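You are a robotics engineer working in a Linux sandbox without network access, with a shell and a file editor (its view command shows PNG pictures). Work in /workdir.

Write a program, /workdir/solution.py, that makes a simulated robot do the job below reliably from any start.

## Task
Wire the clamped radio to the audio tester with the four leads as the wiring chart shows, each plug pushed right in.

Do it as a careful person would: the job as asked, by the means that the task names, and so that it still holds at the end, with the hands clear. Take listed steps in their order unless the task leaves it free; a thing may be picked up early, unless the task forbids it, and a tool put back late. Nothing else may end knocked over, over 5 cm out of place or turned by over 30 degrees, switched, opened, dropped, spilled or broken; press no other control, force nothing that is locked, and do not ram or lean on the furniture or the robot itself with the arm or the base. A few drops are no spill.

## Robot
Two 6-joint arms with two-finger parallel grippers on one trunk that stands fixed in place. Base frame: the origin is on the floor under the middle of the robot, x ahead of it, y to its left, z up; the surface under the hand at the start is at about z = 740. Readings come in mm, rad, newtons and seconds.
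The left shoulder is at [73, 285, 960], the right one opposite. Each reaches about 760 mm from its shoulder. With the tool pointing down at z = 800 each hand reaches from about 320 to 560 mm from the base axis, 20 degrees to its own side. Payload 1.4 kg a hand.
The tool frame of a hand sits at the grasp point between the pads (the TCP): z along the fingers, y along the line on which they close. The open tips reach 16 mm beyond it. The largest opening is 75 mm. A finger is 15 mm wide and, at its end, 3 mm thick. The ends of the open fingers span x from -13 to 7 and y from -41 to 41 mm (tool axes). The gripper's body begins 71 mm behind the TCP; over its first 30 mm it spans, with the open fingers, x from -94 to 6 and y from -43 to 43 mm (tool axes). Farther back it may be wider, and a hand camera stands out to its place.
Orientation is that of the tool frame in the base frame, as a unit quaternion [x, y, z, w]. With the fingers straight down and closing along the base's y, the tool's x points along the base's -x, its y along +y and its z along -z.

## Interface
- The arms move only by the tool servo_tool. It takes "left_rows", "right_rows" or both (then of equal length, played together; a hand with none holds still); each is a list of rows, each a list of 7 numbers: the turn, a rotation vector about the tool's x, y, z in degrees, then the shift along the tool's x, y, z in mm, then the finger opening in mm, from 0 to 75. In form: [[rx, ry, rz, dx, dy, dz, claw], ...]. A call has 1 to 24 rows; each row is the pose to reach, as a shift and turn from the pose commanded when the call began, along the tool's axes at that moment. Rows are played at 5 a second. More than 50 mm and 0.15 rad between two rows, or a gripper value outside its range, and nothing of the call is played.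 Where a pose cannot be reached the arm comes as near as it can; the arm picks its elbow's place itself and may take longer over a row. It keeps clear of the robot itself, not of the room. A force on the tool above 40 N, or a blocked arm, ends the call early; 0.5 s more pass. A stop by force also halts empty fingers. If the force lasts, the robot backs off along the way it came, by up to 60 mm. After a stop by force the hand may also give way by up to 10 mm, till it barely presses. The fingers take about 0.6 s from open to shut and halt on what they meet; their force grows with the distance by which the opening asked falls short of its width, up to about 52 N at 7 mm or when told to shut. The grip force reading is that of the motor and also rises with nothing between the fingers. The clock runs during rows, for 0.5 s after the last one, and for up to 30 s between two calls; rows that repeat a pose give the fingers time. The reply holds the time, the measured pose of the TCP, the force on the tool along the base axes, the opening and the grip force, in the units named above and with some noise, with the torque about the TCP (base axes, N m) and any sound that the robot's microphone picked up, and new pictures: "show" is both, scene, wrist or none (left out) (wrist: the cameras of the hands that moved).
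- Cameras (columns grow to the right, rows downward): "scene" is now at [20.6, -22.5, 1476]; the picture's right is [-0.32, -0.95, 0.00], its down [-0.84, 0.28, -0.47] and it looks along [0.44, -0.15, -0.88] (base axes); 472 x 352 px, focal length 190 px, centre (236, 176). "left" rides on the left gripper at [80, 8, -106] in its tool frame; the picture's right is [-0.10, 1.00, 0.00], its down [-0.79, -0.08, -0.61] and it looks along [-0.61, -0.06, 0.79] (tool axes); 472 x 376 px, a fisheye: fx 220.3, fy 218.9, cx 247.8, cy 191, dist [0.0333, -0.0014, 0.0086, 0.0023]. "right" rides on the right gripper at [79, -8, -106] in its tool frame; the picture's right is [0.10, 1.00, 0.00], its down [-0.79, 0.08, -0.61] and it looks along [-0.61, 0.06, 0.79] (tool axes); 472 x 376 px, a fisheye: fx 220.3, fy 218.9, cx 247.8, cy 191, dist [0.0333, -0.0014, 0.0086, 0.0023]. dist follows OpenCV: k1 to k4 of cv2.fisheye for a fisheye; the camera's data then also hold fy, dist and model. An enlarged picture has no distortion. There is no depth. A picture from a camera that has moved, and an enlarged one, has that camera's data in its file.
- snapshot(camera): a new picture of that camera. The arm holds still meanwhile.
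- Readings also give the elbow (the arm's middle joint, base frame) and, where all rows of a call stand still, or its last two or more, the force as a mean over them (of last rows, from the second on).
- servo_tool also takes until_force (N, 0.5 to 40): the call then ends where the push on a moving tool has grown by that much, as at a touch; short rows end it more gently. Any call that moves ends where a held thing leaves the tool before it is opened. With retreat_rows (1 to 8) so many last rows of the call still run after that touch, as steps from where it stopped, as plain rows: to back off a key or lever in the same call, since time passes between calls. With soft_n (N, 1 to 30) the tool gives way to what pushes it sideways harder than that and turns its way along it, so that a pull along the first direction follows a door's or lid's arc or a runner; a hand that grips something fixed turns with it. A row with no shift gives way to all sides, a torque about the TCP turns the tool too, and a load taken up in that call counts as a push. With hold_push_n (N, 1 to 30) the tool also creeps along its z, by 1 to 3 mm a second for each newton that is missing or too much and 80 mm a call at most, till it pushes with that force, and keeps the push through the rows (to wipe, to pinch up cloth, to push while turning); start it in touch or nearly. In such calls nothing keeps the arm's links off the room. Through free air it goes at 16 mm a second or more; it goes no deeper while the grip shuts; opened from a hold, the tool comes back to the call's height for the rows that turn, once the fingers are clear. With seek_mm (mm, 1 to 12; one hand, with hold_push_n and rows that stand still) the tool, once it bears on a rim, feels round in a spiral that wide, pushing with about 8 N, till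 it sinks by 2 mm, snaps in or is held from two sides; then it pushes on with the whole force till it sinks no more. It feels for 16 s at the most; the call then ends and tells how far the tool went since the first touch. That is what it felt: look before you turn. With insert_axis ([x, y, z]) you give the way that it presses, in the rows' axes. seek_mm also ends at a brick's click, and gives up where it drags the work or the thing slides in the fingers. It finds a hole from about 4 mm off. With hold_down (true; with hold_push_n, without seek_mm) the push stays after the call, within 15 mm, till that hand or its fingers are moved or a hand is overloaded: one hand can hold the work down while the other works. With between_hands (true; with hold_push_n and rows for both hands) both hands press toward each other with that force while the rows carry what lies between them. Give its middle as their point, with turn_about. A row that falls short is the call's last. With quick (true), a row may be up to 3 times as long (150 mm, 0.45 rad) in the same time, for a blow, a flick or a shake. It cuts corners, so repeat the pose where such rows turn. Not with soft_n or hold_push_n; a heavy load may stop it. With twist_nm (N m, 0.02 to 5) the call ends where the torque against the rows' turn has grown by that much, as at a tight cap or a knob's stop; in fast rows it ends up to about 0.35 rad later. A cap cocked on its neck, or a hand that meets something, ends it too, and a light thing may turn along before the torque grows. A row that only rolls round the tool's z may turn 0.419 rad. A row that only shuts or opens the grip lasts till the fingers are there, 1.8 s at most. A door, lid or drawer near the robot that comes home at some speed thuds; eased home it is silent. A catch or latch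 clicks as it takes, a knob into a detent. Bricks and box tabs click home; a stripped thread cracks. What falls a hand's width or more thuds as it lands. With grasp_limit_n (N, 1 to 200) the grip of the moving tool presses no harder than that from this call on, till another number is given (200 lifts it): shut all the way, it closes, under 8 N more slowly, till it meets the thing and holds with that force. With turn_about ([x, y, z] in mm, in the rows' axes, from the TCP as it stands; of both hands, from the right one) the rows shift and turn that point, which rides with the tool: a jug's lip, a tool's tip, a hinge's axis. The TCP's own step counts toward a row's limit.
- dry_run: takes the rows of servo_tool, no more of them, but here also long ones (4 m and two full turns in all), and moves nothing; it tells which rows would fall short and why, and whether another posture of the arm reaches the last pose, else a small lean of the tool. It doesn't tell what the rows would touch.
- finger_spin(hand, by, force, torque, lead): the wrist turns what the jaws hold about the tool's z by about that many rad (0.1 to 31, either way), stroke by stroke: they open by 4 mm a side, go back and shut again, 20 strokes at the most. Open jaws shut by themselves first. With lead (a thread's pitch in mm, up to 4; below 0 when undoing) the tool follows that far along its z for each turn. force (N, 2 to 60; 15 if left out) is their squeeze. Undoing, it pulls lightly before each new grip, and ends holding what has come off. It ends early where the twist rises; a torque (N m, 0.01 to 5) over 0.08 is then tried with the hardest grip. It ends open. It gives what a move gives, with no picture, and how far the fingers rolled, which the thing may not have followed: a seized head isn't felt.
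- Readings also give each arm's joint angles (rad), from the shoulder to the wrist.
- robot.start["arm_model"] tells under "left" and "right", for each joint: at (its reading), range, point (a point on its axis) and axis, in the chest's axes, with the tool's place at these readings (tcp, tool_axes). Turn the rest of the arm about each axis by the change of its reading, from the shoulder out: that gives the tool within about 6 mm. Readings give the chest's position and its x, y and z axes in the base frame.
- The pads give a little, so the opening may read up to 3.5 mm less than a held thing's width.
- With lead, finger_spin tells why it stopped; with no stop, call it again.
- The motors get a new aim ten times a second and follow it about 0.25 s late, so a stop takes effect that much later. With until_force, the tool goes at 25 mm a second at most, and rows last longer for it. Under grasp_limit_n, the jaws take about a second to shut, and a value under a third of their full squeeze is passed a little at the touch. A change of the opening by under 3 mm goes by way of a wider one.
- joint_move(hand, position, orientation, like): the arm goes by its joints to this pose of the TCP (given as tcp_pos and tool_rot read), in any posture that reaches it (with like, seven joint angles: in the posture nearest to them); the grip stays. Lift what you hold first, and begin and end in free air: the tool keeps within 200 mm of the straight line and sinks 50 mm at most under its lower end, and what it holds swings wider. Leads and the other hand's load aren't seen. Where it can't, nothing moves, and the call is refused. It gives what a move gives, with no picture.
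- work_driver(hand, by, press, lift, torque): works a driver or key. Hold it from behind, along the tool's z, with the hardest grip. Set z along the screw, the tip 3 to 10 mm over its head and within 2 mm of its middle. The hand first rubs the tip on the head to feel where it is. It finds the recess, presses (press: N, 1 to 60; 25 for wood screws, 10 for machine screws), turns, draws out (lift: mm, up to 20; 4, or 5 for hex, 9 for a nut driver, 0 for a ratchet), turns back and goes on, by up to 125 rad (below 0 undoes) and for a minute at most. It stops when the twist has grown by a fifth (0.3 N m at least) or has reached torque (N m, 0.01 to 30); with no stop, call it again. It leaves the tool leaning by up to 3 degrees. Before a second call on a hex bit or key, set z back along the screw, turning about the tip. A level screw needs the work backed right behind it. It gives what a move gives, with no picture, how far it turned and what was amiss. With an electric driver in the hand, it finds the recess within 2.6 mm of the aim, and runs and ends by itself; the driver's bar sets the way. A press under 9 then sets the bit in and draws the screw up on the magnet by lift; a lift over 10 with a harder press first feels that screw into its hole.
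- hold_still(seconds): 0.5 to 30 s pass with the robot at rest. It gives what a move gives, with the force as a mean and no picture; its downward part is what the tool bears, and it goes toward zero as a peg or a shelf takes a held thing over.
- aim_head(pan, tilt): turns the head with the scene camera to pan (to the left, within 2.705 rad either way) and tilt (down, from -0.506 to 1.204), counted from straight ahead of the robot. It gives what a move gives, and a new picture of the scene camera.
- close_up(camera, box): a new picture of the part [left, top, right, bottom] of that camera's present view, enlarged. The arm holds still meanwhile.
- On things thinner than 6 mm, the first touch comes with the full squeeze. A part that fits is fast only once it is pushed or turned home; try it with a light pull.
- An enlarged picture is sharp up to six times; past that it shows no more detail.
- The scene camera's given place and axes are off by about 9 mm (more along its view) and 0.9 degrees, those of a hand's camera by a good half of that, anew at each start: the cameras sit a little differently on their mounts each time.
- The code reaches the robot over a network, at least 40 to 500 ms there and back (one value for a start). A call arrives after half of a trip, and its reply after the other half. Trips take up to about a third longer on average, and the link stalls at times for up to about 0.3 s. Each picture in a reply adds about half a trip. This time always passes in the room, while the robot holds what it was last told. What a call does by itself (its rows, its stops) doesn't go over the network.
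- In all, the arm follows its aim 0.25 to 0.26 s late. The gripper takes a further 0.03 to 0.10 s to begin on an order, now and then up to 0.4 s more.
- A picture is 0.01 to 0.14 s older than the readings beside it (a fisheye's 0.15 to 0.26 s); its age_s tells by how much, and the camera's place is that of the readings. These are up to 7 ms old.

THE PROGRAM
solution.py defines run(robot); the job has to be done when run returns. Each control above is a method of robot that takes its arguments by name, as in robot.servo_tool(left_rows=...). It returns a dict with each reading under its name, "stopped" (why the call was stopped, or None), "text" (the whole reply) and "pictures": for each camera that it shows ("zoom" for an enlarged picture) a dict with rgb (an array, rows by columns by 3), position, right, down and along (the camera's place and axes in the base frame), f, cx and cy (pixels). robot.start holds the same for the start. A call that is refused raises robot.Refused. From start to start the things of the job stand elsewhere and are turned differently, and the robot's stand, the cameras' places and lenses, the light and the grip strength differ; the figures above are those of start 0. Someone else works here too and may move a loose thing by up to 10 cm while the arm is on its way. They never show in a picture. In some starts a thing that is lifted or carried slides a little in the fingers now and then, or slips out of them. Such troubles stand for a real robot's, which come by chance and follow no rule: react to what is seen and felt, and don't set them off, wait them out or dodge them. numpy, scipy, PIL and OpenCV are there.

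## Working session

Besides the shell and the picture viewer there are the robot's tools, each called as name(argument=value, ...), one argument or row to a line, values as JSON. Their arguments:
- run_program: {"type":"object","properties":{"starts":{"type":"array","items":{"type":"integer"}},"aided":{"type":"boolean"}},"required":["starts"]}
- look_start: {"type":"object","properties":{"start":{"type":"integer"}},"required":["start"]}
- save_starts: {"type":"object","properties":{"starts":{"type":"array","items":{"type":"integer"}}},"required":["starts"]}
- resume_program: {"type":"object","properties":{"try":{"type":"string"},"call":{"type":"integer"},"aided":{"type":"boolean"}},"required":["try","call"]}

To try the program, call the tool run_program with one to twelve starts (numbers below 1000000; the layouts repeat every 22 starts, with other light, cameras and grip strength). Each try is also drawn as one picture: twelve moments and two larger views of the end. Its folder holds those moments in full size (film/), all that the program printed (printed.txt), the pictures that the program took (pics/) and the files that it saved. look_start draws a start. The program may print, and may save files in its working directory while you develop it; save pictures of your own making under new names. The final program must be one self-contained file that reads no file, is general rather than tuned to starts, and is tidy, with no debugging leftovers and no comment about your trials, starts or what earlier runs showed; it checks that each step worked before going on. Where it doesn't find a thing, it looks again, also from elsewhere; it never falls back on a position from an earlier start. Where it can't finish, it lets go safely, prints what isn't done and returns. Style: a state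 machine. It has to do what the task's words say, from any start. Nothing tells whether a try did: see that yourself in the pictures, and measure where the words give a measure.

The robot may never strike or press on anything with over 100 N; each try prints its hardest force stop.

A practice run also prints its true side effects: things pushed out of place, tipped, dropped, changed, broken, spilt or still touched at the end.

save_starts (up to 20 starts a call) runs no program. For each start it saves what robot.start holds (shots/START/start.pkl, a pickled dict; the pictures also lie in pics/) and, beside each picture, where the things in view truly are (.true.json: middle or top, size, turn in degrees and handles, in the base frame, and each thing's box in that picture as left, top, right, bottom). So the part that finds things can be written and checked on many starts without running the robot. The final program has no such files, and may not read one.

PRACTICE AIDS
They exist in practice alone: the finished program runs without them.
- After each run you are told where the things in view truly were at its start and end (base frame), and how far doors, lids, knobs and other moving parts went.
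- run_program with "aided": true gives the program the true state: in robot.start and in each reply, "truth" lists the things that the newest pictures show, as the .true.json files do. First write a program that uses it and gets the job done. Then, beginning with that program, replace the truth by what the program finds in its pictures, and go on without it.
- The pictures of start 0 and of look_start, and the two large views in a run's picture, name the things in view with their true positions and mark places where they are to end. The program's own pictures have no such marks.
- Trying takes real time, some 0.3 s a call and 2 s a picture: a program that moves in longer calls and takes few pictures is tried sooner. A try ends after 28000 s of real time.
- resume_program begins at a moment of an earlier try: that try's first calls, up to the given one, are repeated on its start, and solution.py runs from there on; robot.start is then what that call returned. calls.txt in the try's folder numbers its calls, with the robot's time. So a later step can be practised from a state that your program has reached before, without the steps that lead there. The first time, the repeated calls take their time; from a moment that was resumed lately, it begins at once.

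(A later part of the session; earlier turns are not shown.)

run_program(
  starts=[135,145,149,134,153,140,142,132,133,137,139,144],
  aided=true,
)

```text
start 135: the program ran to its end; ended at 608 s after 351 calls; force stops 0; side effects: none; picture: runs/024_start135/film.png
truly, at the start (base frame, mm): black lead middle [527.0, 297.0, 740.0]; black plug middle [695.0, 237.0, 747.0], turned -119.0 degrees; black plug middle [666.0, 185.0, 747.0], turned -119.0 degrees; red lead middle [414.0, -85.0, 743.0]; red plug middle [397.0, 166.0, 747.0], turned 2.0 degrees; red plug middle [419.0, -335.0, 747.0], turned 176.0 degrees; yellow lead middle [412.0, -199.0, 744.0]; yellow plug middle [432.0, 15.0, 747.0], turned 2.0 degrees; yellow plug middle [395.0, -415.0, 747.0], turned 175.0 degrees; white lead middle [376.0, -115.0, 743.0]; white plug middle [379.0, 57.0, 747.0], turned -1.0 degrees; white plug middle [373.0, -287.0, 747.0], turned 179.0 degrees; top tool cabinet drawer middle [557.0, 750.0, 872.0], slid to 0.0 (shut 0.0, open 375.0)
truly, at the end (base frame, mm): black lead middle [339.0, -103.0, 769.0]; black plug middle [447.0, 61.0, 786.0], turned -90.0 degrees; black plug middle [447.0, -273.0, 786.0], turned -90.0 degrees; red lead middle [335.0, -39.0, 756.0]; red plug middle [436.0, 103.0, 785.0], turned -90.0 degrees; red plug middle [437.0, -189.0, 786.0], turned -90.0 degrees; yellow lead middle [338.0, -142.0, 759.0]; yellow plug middle [439.0, -23.0, 786.0], turned -90.0 degrees; yellow plug middle [439.0, -231.0, 786.0], turned -90.0 degrees; white lead middle [356.0, -64.0, 763.0]; white plug middle [438.0, 19.0, 786.0], turned -90.0 degrees; white plug middle [439.0, -147.0, 786.0], turned -90.0 degrees
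truly, parts that move: top tool cabinet drawer slides from 0 (shut) to 375 (open) mm: 0 at the start, 0 to 0 on the way, 0 at the end

start 145: the program ran to its end; ended at 776 s after 444 calls; force stops 0; side effects: none; picture: runs/024_start145/film.png
truly, at the start (base frame, mm): black lead middle [449.0, 306.0, 742.0]; black plug middle [626.0, 284.0, 747.0], turned -107.0 degrees; black plug middle [608.0, 227.0, 747.0], turned -107.0 degrees; red lead middle [314.0, -44.0, 743.0]; red plug middle [318.0, 211.0, 747.0], turned -1.0 degrees; red plug middle [309.0, -299.0, 747.0], turned 179.0 degrees; yellow lead middle [433.0, -128.0, 743.0]; yellow plug middle [385.0, 83.0, 747.0], turned 13.0 degrees; yellow plug middle [481.0, -340.0, 747.0], turned -167.0 degrees; white lead middle [455.0, -53.0, 743.0]; white plug middle [465.0, 119.0, 747.0], turned -3.0 degrees; white plug middle [445.0, -225.0, 748.0], turned 176.0 degrees
truly, at the end (base frame, mm): black lead middle [375.0, -54.0, 765.0]; black plug middle [497.0, 111.0, 786.0], turned -90.0 degrees; black plug middle [497.0, -223.0, 786.0], turned -79.0 degrees; red lead middle [375.0, 12.0, 758.0]; red plug middle [487.0, 153.0, 786.0], turned -90.0 degrees; red plug middle [487.0, -139.0, 786.0], turned -90.0 degrees; yellow lead middle [387.0, -67.0, 761.0]; yellow plug middle [489.0, 27.0, 786.0], turned -89.0 degrees; yellow plug middle [489.0, -181.0, 786.0], turned -90.0 degrees; white lead middle [407.0, -23.0, 766.0]; white plug middle [489.0, 69.0, 786.0], turned -89.0 degrees; white plug middle [489.0, -97.0, 786.0], turned -90.0 degrees
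CARRY: the plug sits too far back in the fingers

start 149: the program ran to its end; ended at 832 s after 476 calls; force stops 0; side effects: none; picture: runs/024_start149/film.png
truly, at the start (base frame, mm): black lead middle [440.0, 272.0, 732.0]; black plug middle [604.0, 206.0, 747.0], turned -122.0 degrees; black plug middle [572.0, 155.0, 747.0], turned -122.0 degrees; red lead middle [379.0, -131.0, 743.0]; red plug middle [388.0, 122.0, 747.0], turned 0.0 degrees; red plug middle [374.0, -385.0, 747.0], turned 177.0 degrees; yellow lead middle [380.0, -103.0, 743.0]; yellow plug middle [343.0, 110.0, 747.0], turned 9.0 degrees; yellow plug middle [416.0, -316.0, 747.0], turned -171.0 degrees; white lead middle [363.0, -212.0, 744.0]; white plug middle [396.0, -44.0, 748.0], turned -14.0 degrees; white plug middle [339.0, -382.0, 747.0], turned 171.0 degrees; top tool cabinet drawer middle [557.0, 700.0, 872.0], slid to 0.0 (shut 0.0, open 375.0); second tool cabinet drawer middle [557.0, 700.0, 779.0], slid to 0.0 (shut 0.0, open 375.0); wiring chart middle [722.0, -73.0, 913.0], turned -85.0 degrees
truly, at the end (base frame, mm): black lead middle [325.0, -154.0, 763.0]; black plug middle [447.0, 11.0, 786.0], turned -90.0 degrees; black plug middle [447.0, -323.0, 786.0], turned 84.0 degrees; red lead middle [325.0, -96.0, 757.0]; red plug middle [436.0, 53.0, 785.0], turned -90.0 degrees; red plug middle [437.0, -239.0, 785.0], turned -90.0 degrees; yellow lead middle [337.0, -164.0, 760.0]; yellow plug middle [439.0, -73.0, 786.0], turned -90.0 degrees; yellow plug middle [439.0, -281.0, 786.0], turned -90.0 degrees; white lead middle [356.0, -111.0, 764.0]; white plug middle [439.0, -31.0, 786.0], turned -90.0 degrees; white plug middle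 [439.0, -197.0, 786.0], turned -90.0 degrees
truly, parts that move: top tool cabinet drawer slides from 0 (shut) to 375 (open) mm: 0 at the start, 0 to 0 on the way, 0 at the end; second tool cabinet drawer slides from 0 (shut) to 375 (open) mm: 0 at the start, 0 to 0 on the way, 0 at the end
BACK_OFF: the plug does not go in
CARRY: the plug is not seen in the fingers

start 134: the program ran to its end; ended at 595 s after 371 calls; force stops 0; side effects: none; picture: runs/024_start134/film.png
truly, at the start (base frame, mm): black lead middle [365.0, 266.0, 737.0]; black plug middle [538.0, 225.0, 747.0], turned -114.0 degrees; black plug middle [514.0, 170.0, 747.0], turned -113.0 degrees; red lead middle [284.0, -184.0, 743.0]; red plug middle [264.0, 69.0, 747.0], turned 4.0 degrees; red plug middle [303.0, -438.0, 747.0], turned -176.0 degrees; yellow lead middle [379.0, -231.0, 743.0]; yellow plug middle [336.0, -18.0, 747.0], turned 11.0 degrees; yellow plug middle [417.0, -444.0, 747.0], turned -176.0 degrees; white lead middle [398.0, -205.0, 744.0]; white plug middle [411.0, -33.0, 747.0], turned 0.0 degrees; white plug middle [361.0, -372.0, 747.0], turned 164.0 degrees
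truly, at the end (base frame, mm): black lead middle [320.0, -154.0, 759.0]; black plug middle [447.0, -323.0, 786.0], turned -90.0 degrees; black plug middle [447.0, 11.0, 786.0], turned -90.0 degrees; red lead middle [336.0, -114.0, 759.0]; red plug middle [436.0, 53.0, 785.0], turned -90.0 degrees; red plug middle [436.0, -239.0, 785.0], turned -90.0 degrees; yellow lead middle [349.0, -166.0, 759.0]; yellow plug middle [439.0, -73.0, 786.0], turned -90.0 degrees; yellow plug middle [439.0, -281.0, 786.0], turned -90.0 degrees; white lead middle [372.0, -142.0, 782.0]; white plug middle [439.0, -31.0, 786.0], turned -89.0 degrees; white plug middle [439.0, -197.0, 786.0], turned -90.0 degrees

start 153: the program ran to its end; ended at 678 s after 412 calls; force stops 0; side effects: none; picture: runs/024_start153/film.png
truly, at the start (base frame, mm): black lead middle [463.0, 184.0, 742.0]; black plug middle [638.0, 151.0, 747.0], turned -110.0 degrees; black plug middle [617.0, 95.0, 747.0], turned -110.0 degrees; red lead middle [338.0, -186.0, 743.0]; red plug middle [334.0, 68.0, 747.0], turned 1.0 degrees; red plug middle [341.0, -441.0, 747.0], turned -179.0 degrees; yellow lead middle [381.0, -212.0, 743.0]; yellow plug middle [366.0, 4.0, 747.0], turned 4.0 degrees; yellow plug middle [395.0, -429.0, 747.0], turned -176.0 degrees; white lead middle [460.0, -259.0, 743.0]; white plug middle [447.0, -88.0, 747.0], turned 4.0 degrees; white plug middle [473.0, -431.0, 747.0], turned -176.0 degrees
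truly, at the end (base frame, mm): black lead middle [355.0, -232.0, 759.0]; black plug middle [497.0, -39.0, 786.0], turned -89.0 degrees; black plug middle [497.0, -373.0, 786.0], turned -90.0 degrees; red lead middle [374.0, -141.0, 757.0]; red plug middle [487.0, 3.0, 785.0], turned -90.0 degrees; red plug middle [486.0, -289.0, 785.0], turned -90.0 degrees; yellow lead middle [385.0, -222.0, 761.0]; yellow plug middle [489.0, -123.0, 786.0], turned -90.0 degrees; yellow plug middle [489.0, -331.0, 786.0], turned -90.0 degrees; white lead middle [405.0, -161.0, 766.0]; white plug middle [489.0, -81.0, 786.0], turned -90.0 degrees; white plug middle [489.0, -247.0, 786.0], turned -90.0 degrees
TUG: no cable is between the fingers

start 140: the program ran to its end; ended at 529 s after 353 calls; force stops 0; side effects: none; picture: runs/024_start140/film.png
truly, at the start (base frame, mm): black lead middle [300.0, 129.0, 742.0]; black plug middle [454.0, 163.0, 747.0], turned -63.0 degrees; black plug middle [481.0, 109.0, 747.0], turned -63.0 degrees; red lead middle [261.0, -234.0, 743.0]; red plug middle [294.0, 19.0, 747.0], turned -7.0 degrees; red plug middle [228.0, -486.0, 747.0], turned 173.0 degrees; yellow lead middle [362.0, -144.0, 743.0]; yellow plug middle [388.0, 71.0, 747.0], turned -7.0 degrees; yellow plug middle [335.0, -359.0, 747.0], turned 173.0 degrees; white lead middle [410.0, -213.0, 743.0]; white plug middle [399.0, -41.0, 747.0], turned 4.0 degrees; white plug middle [422.0, -385.0, 747.0], turned -176.0 degrees
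truly, at the end (base frame, mm): black lead middle [324.0, -206.0, 762.0]; black plug middle [447.0, -373.0, 786.0], turned -90.0 degrees; black plug middle [447.0, -39.0, 786.0], turned -90.0 degrees; red lead middle [324.0, -140.0, 758.0]; red plug middle [437.0, 3.0, 786.0], turned -90.0 degrees; red plug middle [436.0, -289.0, 785.0], turned -90.0 degrees; yellow lead middle [336.0, -220.0, 760.0]; yellow plug middle [439.0, -123.0, 786.0], turned -90.0 degrees; yellow plug middle [439.0, -331.0, 786.0], turned -90.0 degrees; white lead middle [355.0, -160.0, 765.0]; white plug middle [438.0, -81.0, 785.0], turned -90.0 degrees; white plug middle [439.0, -247.0, 786.0], turned -90.0 degrees
CHOOSE: the fingertips are not seen
CHOOSE: the fingertips are not seen

start 142: the program ran to its end; ended at 647 s after 371 calls; force stops 0; side effects: none; picture: runs/024_start142/film.png
truly, at the start (base frame, mm): black lead middle [503.0, 85.0, 742.0]; black plug middle [681.0, 92.0, 747.0], turned -98.0 degrees; black plug middle [673.0, 33.0, 747.0], turned -97.0 degrees; red lead middle [316.0, -256.0, 743.0]; red plug middle [296.0, -2.0, 747.0], turned 4.0 degrees; red plug middle [335.0, -510.0, 747.0], turned -176.0 degrees; yellow lead middle [453.0, -193.0, 743.0]; yellow plug middle [445.0, 24.0, 747.0], turned 2.0 degrees; yellow plug middle [461.0, -410.0, 747.0], turned -179.0 degrees; white lead middle [471.0, -370.0, 743.0]; white plug middle [475.0, -198.0, 747.0], turned -2.0 degrees; white plug middle [461.0, -541.0, 747.0], turned 175.0 degrees; top tool cabinet drawer middle [607.0, 600.0, 872.0], slid to 0.0 (shut 0.0, open 375.0); second tool cabinet drawer middle [607.0, 600.0, 779.0], slid to 0.0 (shut 0.0, open 375.0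)
truly, at the end (base frame, mm): black lead middle [386.0, -256.0, 773.0]; black plug middle [497.0, -89.0, 786.0], turned -90.0 degrees; black plug middle [497.0, -423.0, 786.0], turned -90.0 degrees; red lead middle [374.0, -191.0, 756.0]; red plug middle [486.0, -47.0, 785.0], turned -90.0 degrees; red plug middle [486.0, -339.0, 785.0], turned -90.0 degrees; yellow lead middle [399.0, -256.0, 760.0]; yellow plug middle [488.0, -173.0, 785.0], turned -90.0 degrees; yellow plug middle [489.0, -381.0, 786.0], turned -90.0 degrees; white lead middle [406.0, -215.0, 763.0]; white plug middle [489.0, -131.0, 786.0], turned -90.0 degrees; white plug middle [489.0, -297.0, 786.0], turned -90.0 degrees
truly, parts that move: top tool cabinet drawer slides from 0 (shut) to 375 (open) mm: 0 at the start, 0 to 0 on the way, 0 at the end; second tool cabinet drawer slides from 0 (shut) to 375 (open) mm: 0 at the start, 0 to 0 on the way, 0 at the end

start 132: the program ran to its end; ended at 542 s after 319 calls; force stops 0; side effects: none; picture: runs/024_start132/film.png
truly, at the start (base frame, mm): black lead middle [378.0, 121.0, 742.0]; black plug middle [531.0, 155.0, 747.0], turned -63.0 degrees; black plug middle [558.0, 101.0, 747.0], turned -63.0 degrees; red lead middle [271.0, -294.0, 743.0]; red plug middle [245.0, -41.0, 747.0], turned 6.0 degrees; red plug middle [296.0, -548.0, 747.0], turned -175.0 degrees; yellow lead middle [312.0, -227.0, 743.0]; yellow plug middle [330.0, -17.0, 747.0], turned -20.0 degrees; yellow plug middle [317.0, -441.0, 747.0], turned 178.0 degrees; white lead middle [298.0, -240.0, 745.0]; white plug middle [364.0, -83.0, 747.0], turned -12.0 degrees; white plug middle [256.0, -405.0, 747.0], turned 179.0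 degrees
truly, at the end (base frame, mm): black lead middle [349.0, -233.0, 769.0]; black plug middle [447.0, -39.0, 786.0], turned -90.0 degrees; black plug middle [447.0, -373.0, 786.0], turned -90.0 degrees; red lead middle [324.0, -140.0, 757.0]; red plug middle [436.0, 3.0, 785.0], turned -90.0 degrees; red plug middle [436.0, -289.0, 785.0], turned -90.0 degrees; yellow lead middle [337.0, -221.0, 758.0]; yellow plug middle [438.0, -123.0, 786.0], turned -90.0 degrees; yellow plug middle [439.0, -331.0, 786.0], turned -90.0 degrees; white lead middle [355.0, -161.0, 767.0]; white plug middle [438.0, -81.0, 786.0], turned -90.0 degrees; white plug middle [439.0, -247.0, 786.0], turned -90.0 degrees
RELAY: out of reach

start 133: the program ran to its end; ended at 573 s after 330 calls; force stops 0; side effects: none; picture: runs/024_start133/film.png
truly, at the start (base frame, mm): black lead middle [288.0, 316.0, 736.0]; black plug middle [457.0, 263.0, 747.0], turned -117.0 degrees; black plug middle [430.0, 210.0, 747.0], turned -117.0 degrees; red lead middle [314.0, -145.0, 743.0]; red plug middle [280.0, 108.0, 747.0], turned 8.0 degrees; red plug middle [348.0, -397.0, 747.0], turned -172.0 degrees; yellow lead middle [342.0, -91.0, 743.0]; yellow plug middle [327.0, 125.0, 747.0], turned 2.0 degrees; yellow plug middle [349.0, -307.0, 747.0], turned 176.0 degrees; white lead middle [405.0, -38.0, 743.0]; white plug middle [402.0, 134.0, 747.0], turned 1.0 degrees; white plug middle [407.0, -210.0, 747.0], turned -179.0 degrees
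truly, at the end (base frame, mm): black lead middle [339.0, -104.0, 770.0]; black plug middle [447.0, 61.0, 786.0], turned -90.0 degrees; black plug middle [447.0, -273.0, 786.0], turned -90.0 degrees; red lead middle [327.0, -48.0, 759.0]; red plug middle [437.0, 103.0, 786.0], turned -90.0 degrees; red plug middle [436.0, -189.0, 785.0], turned -90.0 degrees; yellow lead middle [336.0, -119.0, 759.0]; yellow plug middle [438.0, -23.0, 786.0], turned -90.0 degrees; yellow plug middle [439.0, -231.0, 786.0], turned -90.0 degrees; white lead middle [355.0, -60.0, 765.0]; white plug middle [438.0, 19.0, 785.0], turned -90.0 degrees; white plug middle [439.0, -147.0, 786.0], turned -90.0 degrees

start 137: the program ran to its end; ended at 648 s after 361 calls; force stops 0; side effects: none; picture: runs/024_start137/film.png
truly, at the start (base frame, mm): black lead middle [353.0, 54.0, 742.0]; black plug middle [524.0, 105.0, 747.0], turned -83.0 degrees; black plug middle [531.0, 45.0, 747.0], turned -83.0 degrees; red lead middle [380.0, -304.0, 743.0]; red plug middle [354.0, -51.0, 747.0], turned 6.0 degrees; red plug middle [409.0, -557.0, 747.0], turned -174.0 degrees; yellow lead middle [448.0, -211.0, 743.0]; yellow plug middle [432.0, 6.0, 747.0], turned 4.0 degrees; yellow plug middle [467.0, -427.0, 747.0], turned -173.0 degrees; white lead middle [410.0, -255.0, 743.0]; white plug middle [403.0, -84.0, 747.0], turned 0.0 degrees; white plug middle [441.0, -424.0, 747.0], turned -164.0 degrees; top tool cabinet drawer middle [607.0, 600.0, 872.0], slid to 0.0 (shut 0.0, open 375.0); second tool cabinet drawer middle [607.0, 600.0, 779.0], slid to 0.0 (shut 0.0, open 375.0)
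truly, at the end (base frame, mm): black lead middle [381.0, -258.0, 761.0]; black plug middle [497.0, -89.0, 786.0], turned -90.0 degrees; black plug middle [497.0, -423.0, 786.0], turned -90.0 degrees; red lead middle [402.0, -221.0, 763.0]; red plug middle [486.0, -47.0, 787.0], turned -90.0 degrees; red plug middle [486.0, -339.0, 785.0], turned -90.0 degrees; yellow lead middle [397.0, -250.0, 762.0]; yellow plug middle [488.0, -173.0, 786.0], turned -90.0 degrees; yellow plug middle [489.0, -381.0, 786.0], turned -90.0 degrees; white lead middle [405.0, -211.0, 765.0]; white plug middle [488.0, -131.0, 785.0], turned -90.0 degrees; white plug middle [489.0, -297.0, 786.0], turned -90.0 degrees
truly, parts that move: top tool cabinet drawer slides from 0 (shut) to 375 (open) mm: 0 at the start, 0 to 0 on the way, 0 at the end; second tool cabinet drawer slides from 0 (shut) to 375 (open) mm: 0 at the start, 0 to 0 on the way, 0 at the end
CHOOSE: the fingertips are not seen

start 139: the program ran to its end; ended at 483 s after 328 calls; force stops 0; side effects: none; picture: runs/024_start139/film.png
truly, at the start (base frame, mm): black lead middle [397.0, 47.0, 742.0]; black plug middle [556.0, 127.0, 747.0], turned -73.0 degrees; black plug middle [574.0, 70.0, 747.0], turned -73.0 degrees; red lead middle [318.0, -306.0, 743.0]; red plug middle [339.0, -52.0, 747.0], turned -4.0 degrees; red plug middle [303.0, -561.0, 747.0], turned -178.0 degrees; yellow lead middle [459.0, -256.0, 743.0]; yellow plug middle [458.0, -39.0, 747.0], turned 0.0 degrees; yellow plug middle [460.0, -473.0, 747.0], turned -180.0 degrees; white lead middle [364.0, -300.0, 743.0]; white plug middle [406.0, -134.0, 747.0], turned -14.0 degrees; white plug middle [321.0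, -467.0, 747.0], turned 166.0 degrees; top tool cabinet drawer middle [607.0, 600.0, 872.0], slid to 0.0 (shut 0.0, open 375.0); second tool cabinet drawer middle [607.0, 600.0, 779.0], slid to 0.0 (shut 0.0, open 375.0)
truly, at the end (base frame, mm): black lead middle [377.0, -257.0, 763.0]; black plug middle [497.0, -89.0, 786.0], turned -90.0 degrees; black plug middle [497.0, -423.0, 786.0], turned -90.0 degrees; red lead middle [374.0, -190.0, 758.0]; red plug middle [487.0, -47.0, 786.0], turned -90.0 degrees; red plug middle [487.0, -339.0, 785.0], turned -90.0 degrees; yellow lead middle [386.0, -269.0, 758.0]; yellow plug middle [488.0, -173.0, 786.0], turned -90.0 degrees; yellow plug middle [489.0, -381.0, 786.0], turned -90.0 degrees; white lead middle [404.0, -211.0, 769.0]; white plug middle [489.0, -131.0, 786.0], turned -90.0 degrees; white plug middle [489.0, -297.0, 786.0], turned -90.0 degrees
truly, parts that move: top tool cabinet drawer slides from 0 (shut) to 375 (open) mm: 0 at the start, 0 to 0 on the way, 0 at the end; second tool cabinet drawer slides from 0 (shut) to 375 (open) mm: 0 at the start, 0 to 0 on the way, 0 at the end

start 144: the program ran to its end; ended at 529 s after 363 calls; force stops 0; side effects: none; picture: runs/024_start144/film.png
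truly, at the start (base frame, mm): black lead middle [402.0, 15.0, 742.0]; black plug middle [546.0, 121.0, 747.0], turned -63.0 degrees; black plug middle [572.0, 67.0, 747.0], turned -63.0 degrees; red lead middle [369.0, -277.0, 743.0]; red plug middle [308.0, -30.0, 747.0], turned 14.0 degrees; red plug middle [430.0, -524.0, 747.0], turned -166.0 degrees; yellow lead middle [483.0, -291.0, 744.0]; yellow plug middle [472.0, -75.0, 747.0], turned 1.0 degrees; yellow plug middle [482.0, -507.0, 747.0], turned 180.0 degrees; white lead middle [475.0, -372.0, 743.0]; white plug middle [434.0, -205.0, 747.0], turned 13.0 degrees; white plug middle [518.0, -538.0, 747.0], turned -163.0 degrees; top tool cabinet drawer middle [607.0, 600.0, 872.0], slid to 0.0 (shut 0.0, open 375.0); second tool cabinet drawer middle [607.0, 600.0, 779.0], slid to 0.0 (shut 0.0, open 375.0)
truly, at the end (base frame, mm): black lead middle [381.0, -257.0, 758.0]; black plug middle [497.0, -89.0, 786.0], turned -90.0 degrees; black plug middle [497.0, -423.0, 786.0], turned -90.0 degrees; red lead middle [383.0, -201.0, 757.0]; red plug middle [486.0, -47.0, 785.0], turned -90.0 degrees; red plug middle [486.0, -339.0, 785.0], turned -90.0 degrees; yellow lead middle [397.0, -266.0, 761.0]; yellow plug middle [488.0, -173.0, 786.0], turned -90.0 degrees; yellow plug middle [489.0, -381.0, 786.0], turned -90.0 degrees; white lead middle [406.0, -217.0, 763.0]; white plug middle [489.0, -131.0, 786.0], turned -90.0 degrees; white plug middle [489.0, -297.0, 786.0], turned -90.0 degrees
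truly, parts that move: top tool cabinet drawer slides from 0 (shut) to 375 (open) mm: 0 at the start, 0 to 0 on the way, 0 at the end; second tool cabinet drawer slides from 0 (shut) to 375 (open) mm: 0 at the start, 0 to 0 on the way, 0 at the end
GRASP: the fingers do not get down to the plug
```

```bash
cd /workdir && cp -r dev/parts dev/parts_024 && cat dev/brief.sh && cat dev/hook.py && cat dev/parts/50_arm.py
```

```text
#!/bin/bash
# one line per job
for d in /workdir/runs/$1*; do echo "== $(basename $d)"; python3 - $d/log.txt <<'PY'
import sys,re
out=''
for l in open(sys.argv[1]):
    t=l[:6].strip(); b=l[7:].strip()
    if 'JOB' in b: out+='\n'+t+' '+re.sub(r' cost [\d.-]+| true.*','',b).replace('JOB ','')+' |'
    elif ' bench ' in b: out+='b' if 'NONE' not in b else 'B'
    elif ' hand ' in b[:14]: out+=' h' if 'NONE' not in b else ' H'
    elif 'miss' in b: out+='.'
    elif 'sight NONE' in b: out+='?'
    elif b in('ENTER','PUSH','BACK_OFF','RELEASE','RELAY'): out+={'ENTER':'E','PUSH':'P','BACK_OFF':'<','RELEASE':' OK','RELAY':' laid'}[b]
    elif b.startswith('heard'): out+='*' if 'snap' in b else '('+b+')'
    elif b.startswith('!!'): out+=' !!'+b[3:70].replace('Interrupted ','')
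    elif b.startswith('gap') and abs(float(b[4:])-14.1)>0.6: out+=' '+b
    elif b.startswith('shut') and abs(float(b.split()[1])-14.7)>1: out+=' '+b
    elif b.startswith('replanned'): out+=' '+b+' '
    elif b.startswith('presence'): out+=' '+b.split()[1][0]+b.split()[3]
    elif b.startswith('stopped') and 'as much as' not in b: out+=' [stop]'
    elif b=='sway': out+='~'
    elif b.startswith('note'): out+=' [note]'
    elif b.startswith('END') or 'HOOK' in b or 'Error' in l or b.startswith('LOST'): out+='\n'+t+' '+b
print(out.strip())
PY
done
# ================= development hooks =================
import os, pickle, time, traceback, sys
np.set_printoptions(precision=1, suppress=True, linewidth=220)
DBG = {'n': 0, 't': 0.0, 'truth': None, 'state': '', 'W': None, 'reply': None, 'pic': None}
os.makedirs('dbg', exist_ok=True)
LOG = open('log.txt', 'w', buffering=1)
def log(*a): print(f"{DBG['t']:6.1f}", *a, file=LOG)
def _six(T): return np.r_[T[:3, 3], np.degrees(turn_of(T[:3, :3]))]
def _dots(im, px, col, r=0.9):
    for u in np.asarray(px).reshape(-1, 2):
        if np.abs(u).max() < 5000: cv2.circle(im, tuple(int(x) for x in np.round(u * 16)), int(r * 16), col, -1, cv2.LINE_AA, 4)
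def _save(tag, im, text='', **data):
    DBG['n'] += 1; name = f"dbg/{DBG['n']:03d}_{tag}"
    im = im.copy(); cv2.putText(im, f"{DBG['n']} {tag} {text}", (3, 13), 0, 0.42, (0, 255, 255), 1, cv2.LINE_AA)
    cv2.imwrite(name + '.jpg', im[:, :, ::-1], [cv2.IMWRITE_JPEG_QUALITY, 88])
    if data: pickle.dump(data, open(name + '.pkl', 'wb'))
    return DBG['n']
def _vd(v): return {k: x for k, x in v.__dict__.items() if k != 'image'}
def _wrap(cls, name, after):
    f = getattr(cls, name)
    def g(self, *a, **k):
        r = f(self, *a, **k)
        try: after(self, r, *a, **k)
        except Exception: log('HOOK', traceback.format_exc())
        return r
    setattr(cls, name, g)
def _true(colour, p):
    ts = [t for t in DBG['truth'] or [] if t['name'] == colour + ' plug']
    if not ts: return ''
    t = min(ts, key=lambda t: norm(np.array(t['centre']) - p)); return "true %d %d %d yaw %d tilt %d" % (*t['centre'], (t['yaw'] + 270) % 360 - 180, t['tilt'])
def _plug(tag):
    def after(self, T, guess, *a):
        im = self.view.rgb.copy(); job = DBG['W'].job; X = T if T is not None else getattr(self, 'last', T)
        if X is not None:
            _dots(im, self.view.project(place(X, self.outline(X)[0][::2])), (255, 0, 255) if T is not None else (255, 0, 0))
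            _dots(im, self.view.project(place(X, [[15 + PIN_LENGTH[job.colour], 0, 0]])), (0, 255, 255), 2)
        n = _save(tag, im, f'{self.quality[0]:.2f} {self.quality[1]:.2f}', view=_vd(self.view), guess=guess, T=T, tool=job.arm.tool, colour=job.colour, gap=job.arm.gap, args=a)
        if X is not None:
            rel = _six(inv(job.arm.tool @ inv(job.hold.pose)) @ X)
            log(f'  [{n}] {tag} {"" if T is not None else "NONE"} q {self.quality[0]:.2f} {self.quality[1]:.2f} at {X[:3, 3]} {np.degrees(heading(X)):.0f} rel {rel}', _six(inv(guess) @ X)[[0, 2]] if tag == 'hand' else '', _true(job.colour, X[:3, 3]))
    return after
_wrap(PlugFinder, 'fit', lambda self, r, *a: setattr(self, 'last', r[0]))
_wrap(PlugFinder, 'on_bench', _plug('bench')); _wrap(PlugFinder, 'in_hand', _plug('hand'))
def _learn(self, T, view, hidden):
    im = view.rgb.copy(); im[hidden > 0] //= 2
    if T is not None: _dots(im, view.project(place(T, np.r_[self.rim, SOCKETS])), (255, 0, 255))
    n = _save('learn', im, view=_vd(view), hidden=hidden, pose=self.pose, name=self.name, T=T)
    log(f'  [{n}] learn', self.name, np.round(getattr(self, 'quality', 0), 2).tolist(), None if T is None else _six(T), 'guess', _six(self.pose))
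_wrap(Panel, 'learn', _learn)
MOVES = []
_glide = Arm.glide
def glide(self, poses, *a, **k):
    rec = dict(state=DBG['state'], side=self.side, n=DBG['n'], t=DBG['t'], q0=self.joints, unsure=self.unsure, dist=apart(self.aim, poses[-1])[0])
    _glide(self, poses, *a, **k)
    rec.update(q=self.joints, lag=self.turns(self.tool, poses[-1]), model=self.lag, err=self.tool[:3, 3] - poses[-1][:3, 3]); MOVES.append(rec); pickle.dump(MOVES, open('dbg/moves.pkl', 'wb'))
Arm.glide = glide
_look = Arm.look
def look(self, points):
    DBG['view'] = _look(self, points); return DBG['view']
Arm.look = look
_find_cable = Wiring.find_cable
def find_cable(self, pinch):
    r = None
    try:
        r = _find_cable(self, pinch); return r
    finally:
        v = DBG['view']; im = v.rgb.copy(); _dots(im, v.project(place(pinch, [[0, 0, 14]])), (255, 0, 0), 2)
        if r is not None: _dots(im, v.project(place(r, [[x, 0, 14] for x in (-8, 0, 8)])), (255, 0, 255), 2)
        n = _save('cable', im, view=_vd(v), pinch=pinch, tool=self.job.arm.tool); log(f'  [{n}] cable', None if r is None else _six(inv(pinch) @ r))
Wiring.find_cable = find_cable
_wrap(Wiring, 'presence', lambda self, r, c, n: log('  presence', c, n, round(float(r), 2)))
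_wrap(Wiring, 'lift', lambda self, r, arm, plug: log('  gap', arm.gap))
_wrap(Planner, 'job', lambda self, r, c, n, p, arms: len(arms) == 1 and log('  replanned', r and (np.degrees([r.hold.lean, r.hold.roll]), r.spot is not None)))
_wrap(Arm, 'grip', lambda self, r, o, **k: o < 5 and log('  shut', self.gap, DBG['reply'][self.side + '_grasp_force']))
_wrap(Panel, 'track', lambda self, T, view, hidden, guess, reach: DBG.update(track=(self, T, view, hidden, guess, reach)))
def _sight(self, ok, *a):
    P, T, view, hidden, guess, reach = DBG['track']; im = view.rgb.copy(); arm = self.job.arm; X = arm.tool @ self.grip
    cv2.drawContours(im, cv2.findContours(hidden, cv2.RETR_LIST, cv2.CHAIN_APPROX_NONE)[0], -1, (0, 120, 255), 1)
    if T is not None: _dots(im, view.project(place(T, P.rim)), (255, 0, 255)); _dots(im, view.project(place(T, SOCKETS)), (255, 128, 0), 1.6)
    _dots(im, view.project(place(X, PlugFinder(view, self.job.colour).outline(X)[0][::2])), (0, 255, 0))
    _dots(im, view.project(place(X, [[15 + PIN_LENGTH[self.job.colour], 0, 0]])), (0, 255, 255), 1.6)
    n = _save('sight', im, f"{DBG['state']} {self.miss if T is not None else 'NONE'}", view=_vd(view), hidden=hidden, guess=guess, reach=reach, name=P.name, T=T, tool=arm.tool, grip=self.grip, colour=self.job.colour, gap=arm.gap)
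    if T is None: log(f'  [{n}] sight NONE', np.round(getattr(P, 'quality', 0), 2).tolist())
    else: log(f'  [{n}] miss', self.miss, 'tilt', _six(inv(T) @ X)[3:], 'q', *[int(x) for x in P.quality], _true(self.job.colour, X[:3, 3]))
_wrap(Wiring, 'sight', _sight)
def _choose(self, job):
    L = self.layout; b = L.bench; im = L.rgb.copy(); im[~L.seen] = im[~L.seen] * 0.6
    for c in COLOURS:
        for sc, T in L.plugs(c) if any((c, u) not in self.work.seated for u in UNITS) else []:
            a, e = b.cells(place(T, [[0, 0, 0], [30, 0, 0]])).astype(int); cv2.arrowedLine(im, tuple(map(int, a)), tuple(map(int, e)), (255, 0, 255), 1)
            cv2.putText(im, f'{sc:.2f}', (int(a[0]) - 10, int(a[1]) - 9), 0, 0.33, (0, 0, 255), 1)
    pt = lambda T: tuple(int(x) for x in b.cells(T[:3, 3])); text = 'None'
    if isinstance(job, Job):
        cv2.circle(im, pt(job.plug), 16, (0, 255, 255), 1); h = job.hold
        if job.spot is not None: cv2.circle(im, pt(job.spot), 8, (0, 0, 255), 1)
        text = f'{job.colour} {job.arm.side} -> {job.unit}{"" if job.spot is None else " RELAY"} cost {job.cost:.1f} lean {np.degrees(h.lean):.0f} roll {np.degrees(h.roll):.0f}{" back" * h.backward}' + ('' if job.spot is None else f' spot {job.spot[:2, 3]} {np.degrees(heading(job.spot)):.0f}')
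        extra = f'at {job.plug[:2, 3]} {np.degrees(heading(job.plug)):.0f} ' + _true(job.colour, job.plug[:3, 3])
    elif job:
        cv2.arrowedLine(im, pt(job.tool), pt(shifted(job.tool, job.pull)), (0, 255, 255), 1); text = f'tug {job.colour} {job.arm.side}'; extra = f'{job.tool[:2, 3]} by {job.pull[:2]}'
    else: extra = ''
    n = _save('layout', im, text, layout=dict(rgb=L.rgb, seen=L.seen, bench=(b.front, b.back, b.right, b.left)), panels={k: p.pose for k, p in self.work.panels.items()}, seated=set(self.work.seated), sockets=self.work.sockets, failures=dict(self.work.failures))
    log(f'[{n}] JOB', text, extra)
_wrap(Planner, 'choose', _choose)
_camera_offset = camera_offset
def camera_offset(view, tool, gap):
    r = _camera_offset(view, tool, gap); n = _save('tips', view.rgb, view=_vd(view), tool=tool, gap=gap); log(f'  [{n}] offset', r); return r
for _s in State:
    if _s is not State.DONE:
        def _mk(name, f):
            def g(self):
                DBG['state'] = name
                if name not in ('choose', 'line_up', 'carry', 'grasp', 'approach'): log(name.upper())
                try: return f(self)
                except Exception as e: log('!!', name, type(e).__name__, str(e)[:160]); raise
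            return g
        setattr(Wiring, _s.name.lower(), _mk(_s.name.lower(), getattr(Wiring, _s.name.lower())))
class _Robot:
    def __init__(self, robot): self._r = robot; self.start = robot.start; self.Refused = robot.Refused; self.calls = self.pics = 0
    def __getattr__(self, name):
        def call(**k):
            r = getattr(self._r, name)(**k); self.calls += 1; self.pics += len(r.get('pictures') or ())
            DBG['t'] = r.get('t', DBG['t']); DBG['reply'] = r
            if r.get('truth') is not None and r.get('pictures'): DBG['truth'] = r['truth']
            if name == 'hold_still': log('  sway')
            if r.get('heard'): log('  heard', r['heard'])
            if r.get('stopped'): log('  stopped', r['stopped'][8:75])
            x = [l for l in r.get('text', '').split('\n') if 'short' in l or 'reach' in l or 'clear' in l]
            if x: log('  note', x[0][:160])
            return r
        return call
def run(robot):
    R = _Robot(robot); W = DBG['W'] = Wiring(R); t0 = time.time(); c0 = time.process_time()
    try: W.run()
    except Exception: log(traceback.format_exc()); raise
    finally:
        if W.work: pickle.dump({k: p.__dict__ for k, p in W.work.panels.items()}, open('dbg/panels.pkl', 'wb'))
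        log('END seated', len(W.work.seated) if W.work else None, 'rounds', W.rounds, 'calls', R.calls, 'pics', R.pics, f'real {time.time() - t0:.0f} cpu {time.process_time() - c0:.0f}')
# ---------------------------------------------------------------- arms

class Interrupted(Exception):
    """A move ended early, or has no way."""


class Arm:
    """One arm. Its joints are soft, so the pose that it aims at and the pose that it reads are kept apart."""
    JOINTS = [0, 1, 3, 4, 5, 6]
    STIFFNESS = np.array([80e3, 80e3, 80e3, 10e3, 10e3, 10e3])          # N mm per rad
    FRICTION = np.array([3.5, 10, 5, 6.5, 4.5, 5]) / 1000               # by so much a joint trails its aim
    WORKING = np.array([0.3, 0.5, 1.5, 1.0, 1.57, 0.0])
    FOLDED = np.array([-0.5, -0.5, 2.2, 1.2, 1.57, 0.0])

    def __init__(self, robot, side):
        self.robot, self.side = robot, side
        model, chest = robot.start["arm_model"][side], np.array(robot.start["chest position"])
        self.zero, self.limits = np.array(model["at"])[self.JOINTS], np.array(model["range"])[self.JOINTS]
        self.pivots, self.axes = np.array(model["point"])[self.JOINTS] + chest, unit(model["axis"])[self.JOINTS]
        self.zero_pose = pose(model["tcp"] + chest, Rotation.from_matrix(np.array(model["tool_axes"]).T).as_matrix())
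        self._read(robot.start)
        self.aim, self.opening = self.tool, float(np.clip(self.gap, 0, 75))
        self.lens, self.lens_tool = View(robot.start["pictures"][side]), self.tool
        self.camera_offset = None
        self.rest = self.FOLDED.copy()
        self.lag, self.unsure = np.zeros(6), True
        self.heard = Counter()

    def _read(self, reply):
        side = self.side
        self.tool = pose(reply[f"{side}_tcp_pos"], Rotation.from_quat(reply[f"{side}_tool_rot"]).as_matrix())
        self.joints = np.array(reply[f"{side}_joint angles"])[self.JOINTS]
        self.gap, self.squeeze = reply[f"{side}_finger_gap"], reply[f"{side}_grasp_force"]

    def _call(self, control, **arguments):
        reply = control(**arguments)
        self.heard.update(re.findall(r"\w+", str(reply.get("heard"))))
        return reply

    def forward(self, joints):
        """The tool's pose at these joint angles, and its Jacobian."""
        T, pivots, axes = np.eye(4), [], []
        for pivot, axis, angle in zip(self.pivots, self.axes, joints - self.zero):
            pivots.append(place(T, pivot))
            axes.append(T[:3, :3] @ axis)
            rotation = turn(axis * angle)
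            T = T @ pose(pivot - rotation @ pivot, rotation)
        T = T @ self.zero_pose
        return T, np.vstack([np.cross(axes, T[:3, 3] - np.array(pivots)).T, np.transpose(axes)])

    def solve(self, T, margin=0.0):
        """Joint angles that reach T and keep `margin` from their limits and from a straight elbow, or None."""
        low, high = self.limits[:, 0] + margin, self.limits[:, 1] - margin
        low[2] = 0.3 + 3 * margin
        joints, weights = self.WORKING, np.array([1, 1, 1, 200, 200, 200])
        for _ in range(30):
            there, jacobian = self.forward(joints)
            error = weights * np.r_[T[:3, 3] - there[:3, 3], turn_of(T[:3, :3] @ there[:3, :3].T)]
            if norm(error) < 0.05:
                return joints
            jacobian = jacobian * weights[:, None]
            step = np.linalg.solve(jacobian.T @ jacobian + 4 * np.eye(6), jacobian.T @ error)
            joints = np.clip(joints + step * min(1, 0.5 / np.abs(step).max()), low, high)
        return None

    def reaches(self, *poses):
        return all(self.solve(T, 0.1) is not None for T in poses)

    def unsteadiness(self, T):
        """How prone the arm is to sway at T, with its elbow near straight or its wrist bent far sideways."""
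        joints = self.angles(T)
        return ramp(joints[2], 1.0, 0.6) + 0.18 * ramp(abs(joints[4] - np.pi / 2), 0.42, 0.55)

    def points(self, gap):
        """Points that fill the fingers, the gripper's body, the camera and the wrist, in the tool frame."""
        fingers = [lattice([np.interp(z, [-55, 16], [-70, -3]), 0, z], [7, np.interp(z, [-55, -5, 16], [25, 7, 3]), z])
                   for z in np.linspace(-66, 16, 9)]
        finger = np.vstack(fingers) + [0, gap / 2, 0]
        camera = place(inv(self.lens_tool), self.lens.origin) + [5, 0, -6]
        return np.vstack([finger, finger * [1, -1, 1], lattice([-94, -43, -101], [6, 43, -71]),
                          lattice(camera - 22, camera + 22), lattice([-85, -48, -240], [5, 48, -101], 30)])

    def play(self, poses, opening=None, **options):
        """Aims at these poses in turn. Raises Interrupted at a stop that was not asked for."""
        self.opening = self.opening if opening is None else float(opening)
        for first in range(0, len(poses), 24):
            part = poses[first:first + 24]
            steps = [inv(self.aim) @ T for T in part]
            rows = [np.r_[np.degrees(turn_of(D[:3, :3])), D[:3, 3], self.opening].tolist() for D in steps]
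            reply = self._call(self.robot.servo_tool, **{f"{self.side}_rows": rows}, **options)
            self._read(reply)
            self.aim = self.tool if reply["stopped"] else part[-1]
            self.unsure |= bool(reply["stopped"])
            if reply["stopped"] and "until_force" not in options:
                raise Interrupted(reply["stopped"])

    def turns(self, A, B):
        """How far the joints turn to take the tool from A to B, both near where it is."""
        weights = np.array([1, 1, 1, 200, 200, 200])
        way = np.r_[B[:3, 3] - A[:3, 3], turn_of(B[:3, :3] @ A[:3, :3].T)]
        return np.linalg.lstsq(self.forward(self.joints)[1] * weights[:, None], way * weights, rcond=0.01)[0]

    def turned(self, T, turns):
        """T carried along with the tool when the joints turn so far."""
        return self.forward(self.joints + turns)[0] @ inv(self.forward(self.joints)[0]) @ T

    def glide(self, poses, opening=None, **options):
        """Plays poses that end in free air. Where the tool comes to rest tells anew where the robot truly aims."""
        way = [self.aim] + poses
        self.play(poses, opening, **options)
        for A, B in list(zip(way, way[1:]))[-4:]:
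            self.lag = np.clip(self.lag + self.turns(A, B), -self.FRICTION, self.FRICTION)
        surprise = self.lag - self.turns(self.tool, self.aim)
        if not self.unsure and apart(way[0], way[-1])[0] < 55:
            surprise = 0.5 * np.clip(surprise, -0.012, 0.012)
        self.aim, self.unsure = self.turned(self.aim, surprise), False

    def go(self, *poses, opening=None, stride=30.0, **options):
        self.glide(through(self.aim, *poses, stride=stride), opening, **options)

    def grip(self, opening, **options):
        self.play([self.aim] * 2, opening, **options)

    def touch_down(self, T):
        """Lowers the hand from above T till it bears on the mat; a stop well above T comes from the joints' friction."""
        for _ in range(4):
            self.play(straight(self.aim, shifted(T, [0, 0, -24]), 4), until_force=4)
            if self.tool[2, 3] < T[2, 3] + 6.5:
                break

    def arc(self, postures, count):
        """The tool's poses while the joints turn evenly from here through these postures."""
        start = self.solve(self.aim)
        postures = [self.joints if start is None else start, *postures]
        return [self.forward(q)[0] for a, b in zip(postures, postures[1:]) for q in np.linspace(a, b, count)]

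    def swing(self, *postures, opening=None):
        way, stops = self.arc(postures, 200), [self.aim]
        for T, following in zip(way, way[1:]):
            if (np.array(apart(stops[-1], following)) > (40, 0.12)).any():
                stops.append(T)
        self.glide(through(*stops, way[-1], stride=49), opening)

    def travel(self, T, opening=None):
        """Goes to T in a straight line if the arm can follow one, else by its joints."""
        if all(self.solve(X) is not None for X in straight(self.aim, T)):
            self.go(T, opening=opening)
        else:
            self.swing(self.angles(T), opening=opening)

    def angles(self, T):
        joints = self.solve(T)
        if joints is None:
            raise Interrupted("out of reach")
        return joints

    def leading(self, T):
        """The aim that brings the tool to T although its joints stick."""
        return self.turned(T, self.FRICTION * np.clip(self.turns(self.tool, T) / 0.004, -1, 1))

    def pressing(self, T, point, force):
        """The aim that bends the joints just so that the tool, held at T, bears on `point` with this force."""
        joints = self.angles(T)
        torques = self.forward(joints)[1].T @ np.r_[force, np.cross(point - T[:3, 3], force)]
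        return self.forward(np.clip(joints + torques / self.STIFFNESS, *self.limits.T))[0]

    def look(self, points):
        """An enlarged picture of these points from the hand's camera, once the arm has stopped swaying."""
        offset = np.zeros(3) if self.camera_offset is None else self.camera_offset
        for attempt in range(4):
            if attempt:
                self._read(self._call(self.robot.hold_still, seconds=attempt))
            box = self.lens.frame(place(self.lens_tool, place(inv(self.tool), points) - offset))
            picture = self._call(self.robot.close_up, camera=self.side, box=box)["pictures"]["zoom"]
            sway = picture["position"] - place(self.tool @ inv(self.lens_tool), self.lens.origin)
            self.tool = shifted(self.tool, sway)
            if norm(sway) < 1:
                break
        return View(picture, self.tool[:3, :3] @ offset, self.lens.mat)

    def fingers(self):
        return finger_bodies(self.tool, self.gap)


def leaning(lean):
    """The tool's axes in a plug's frame: fingers down, and tipped toward the pin by `lean`."""
    return turn([0, -lean, 0]) @ np.diag([-1.0, 1.0, -1.0])


@dataclass(frozen=True)
class Hold:
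    """A way to grip a plug; with `backward` the hand is turned round, which serves only for moving the plug."""
    lean: float
    roll: float = 0.0
    backward: bool = False

    @property
    def cost(self):
        return (abs(self.lean - 0.58) + abs(self.roll)) / 0.44 + self.backward

    @property
    def pushes(self):
        return self.lean > LEAST_LEAN and not self.backward

    @property
    def upright(self):
        return replace(self, roll=0.0)

    @property
    def pose(self):
        """The tool's pose in the plug's frame: above cables on the mat, and short of the plug's front."""
        axes = leaning(self.lean)
        heel, toe = axes @ FINGER[0], axes @ FINGER[1]
        ahead = min(4.0, 8.5 - 24.5 * np.tan(0.75 - self.lean)) if self.pushes else 4.0
        return (pose(rotation=turn([self.roll, 0, 0]) @ turn([0, 0, np.pi * self.backward]))
                @ pose([ahead - toe[0], 0, 4.3 - PLUG_HALF[2] - heel[2]], axes))
```

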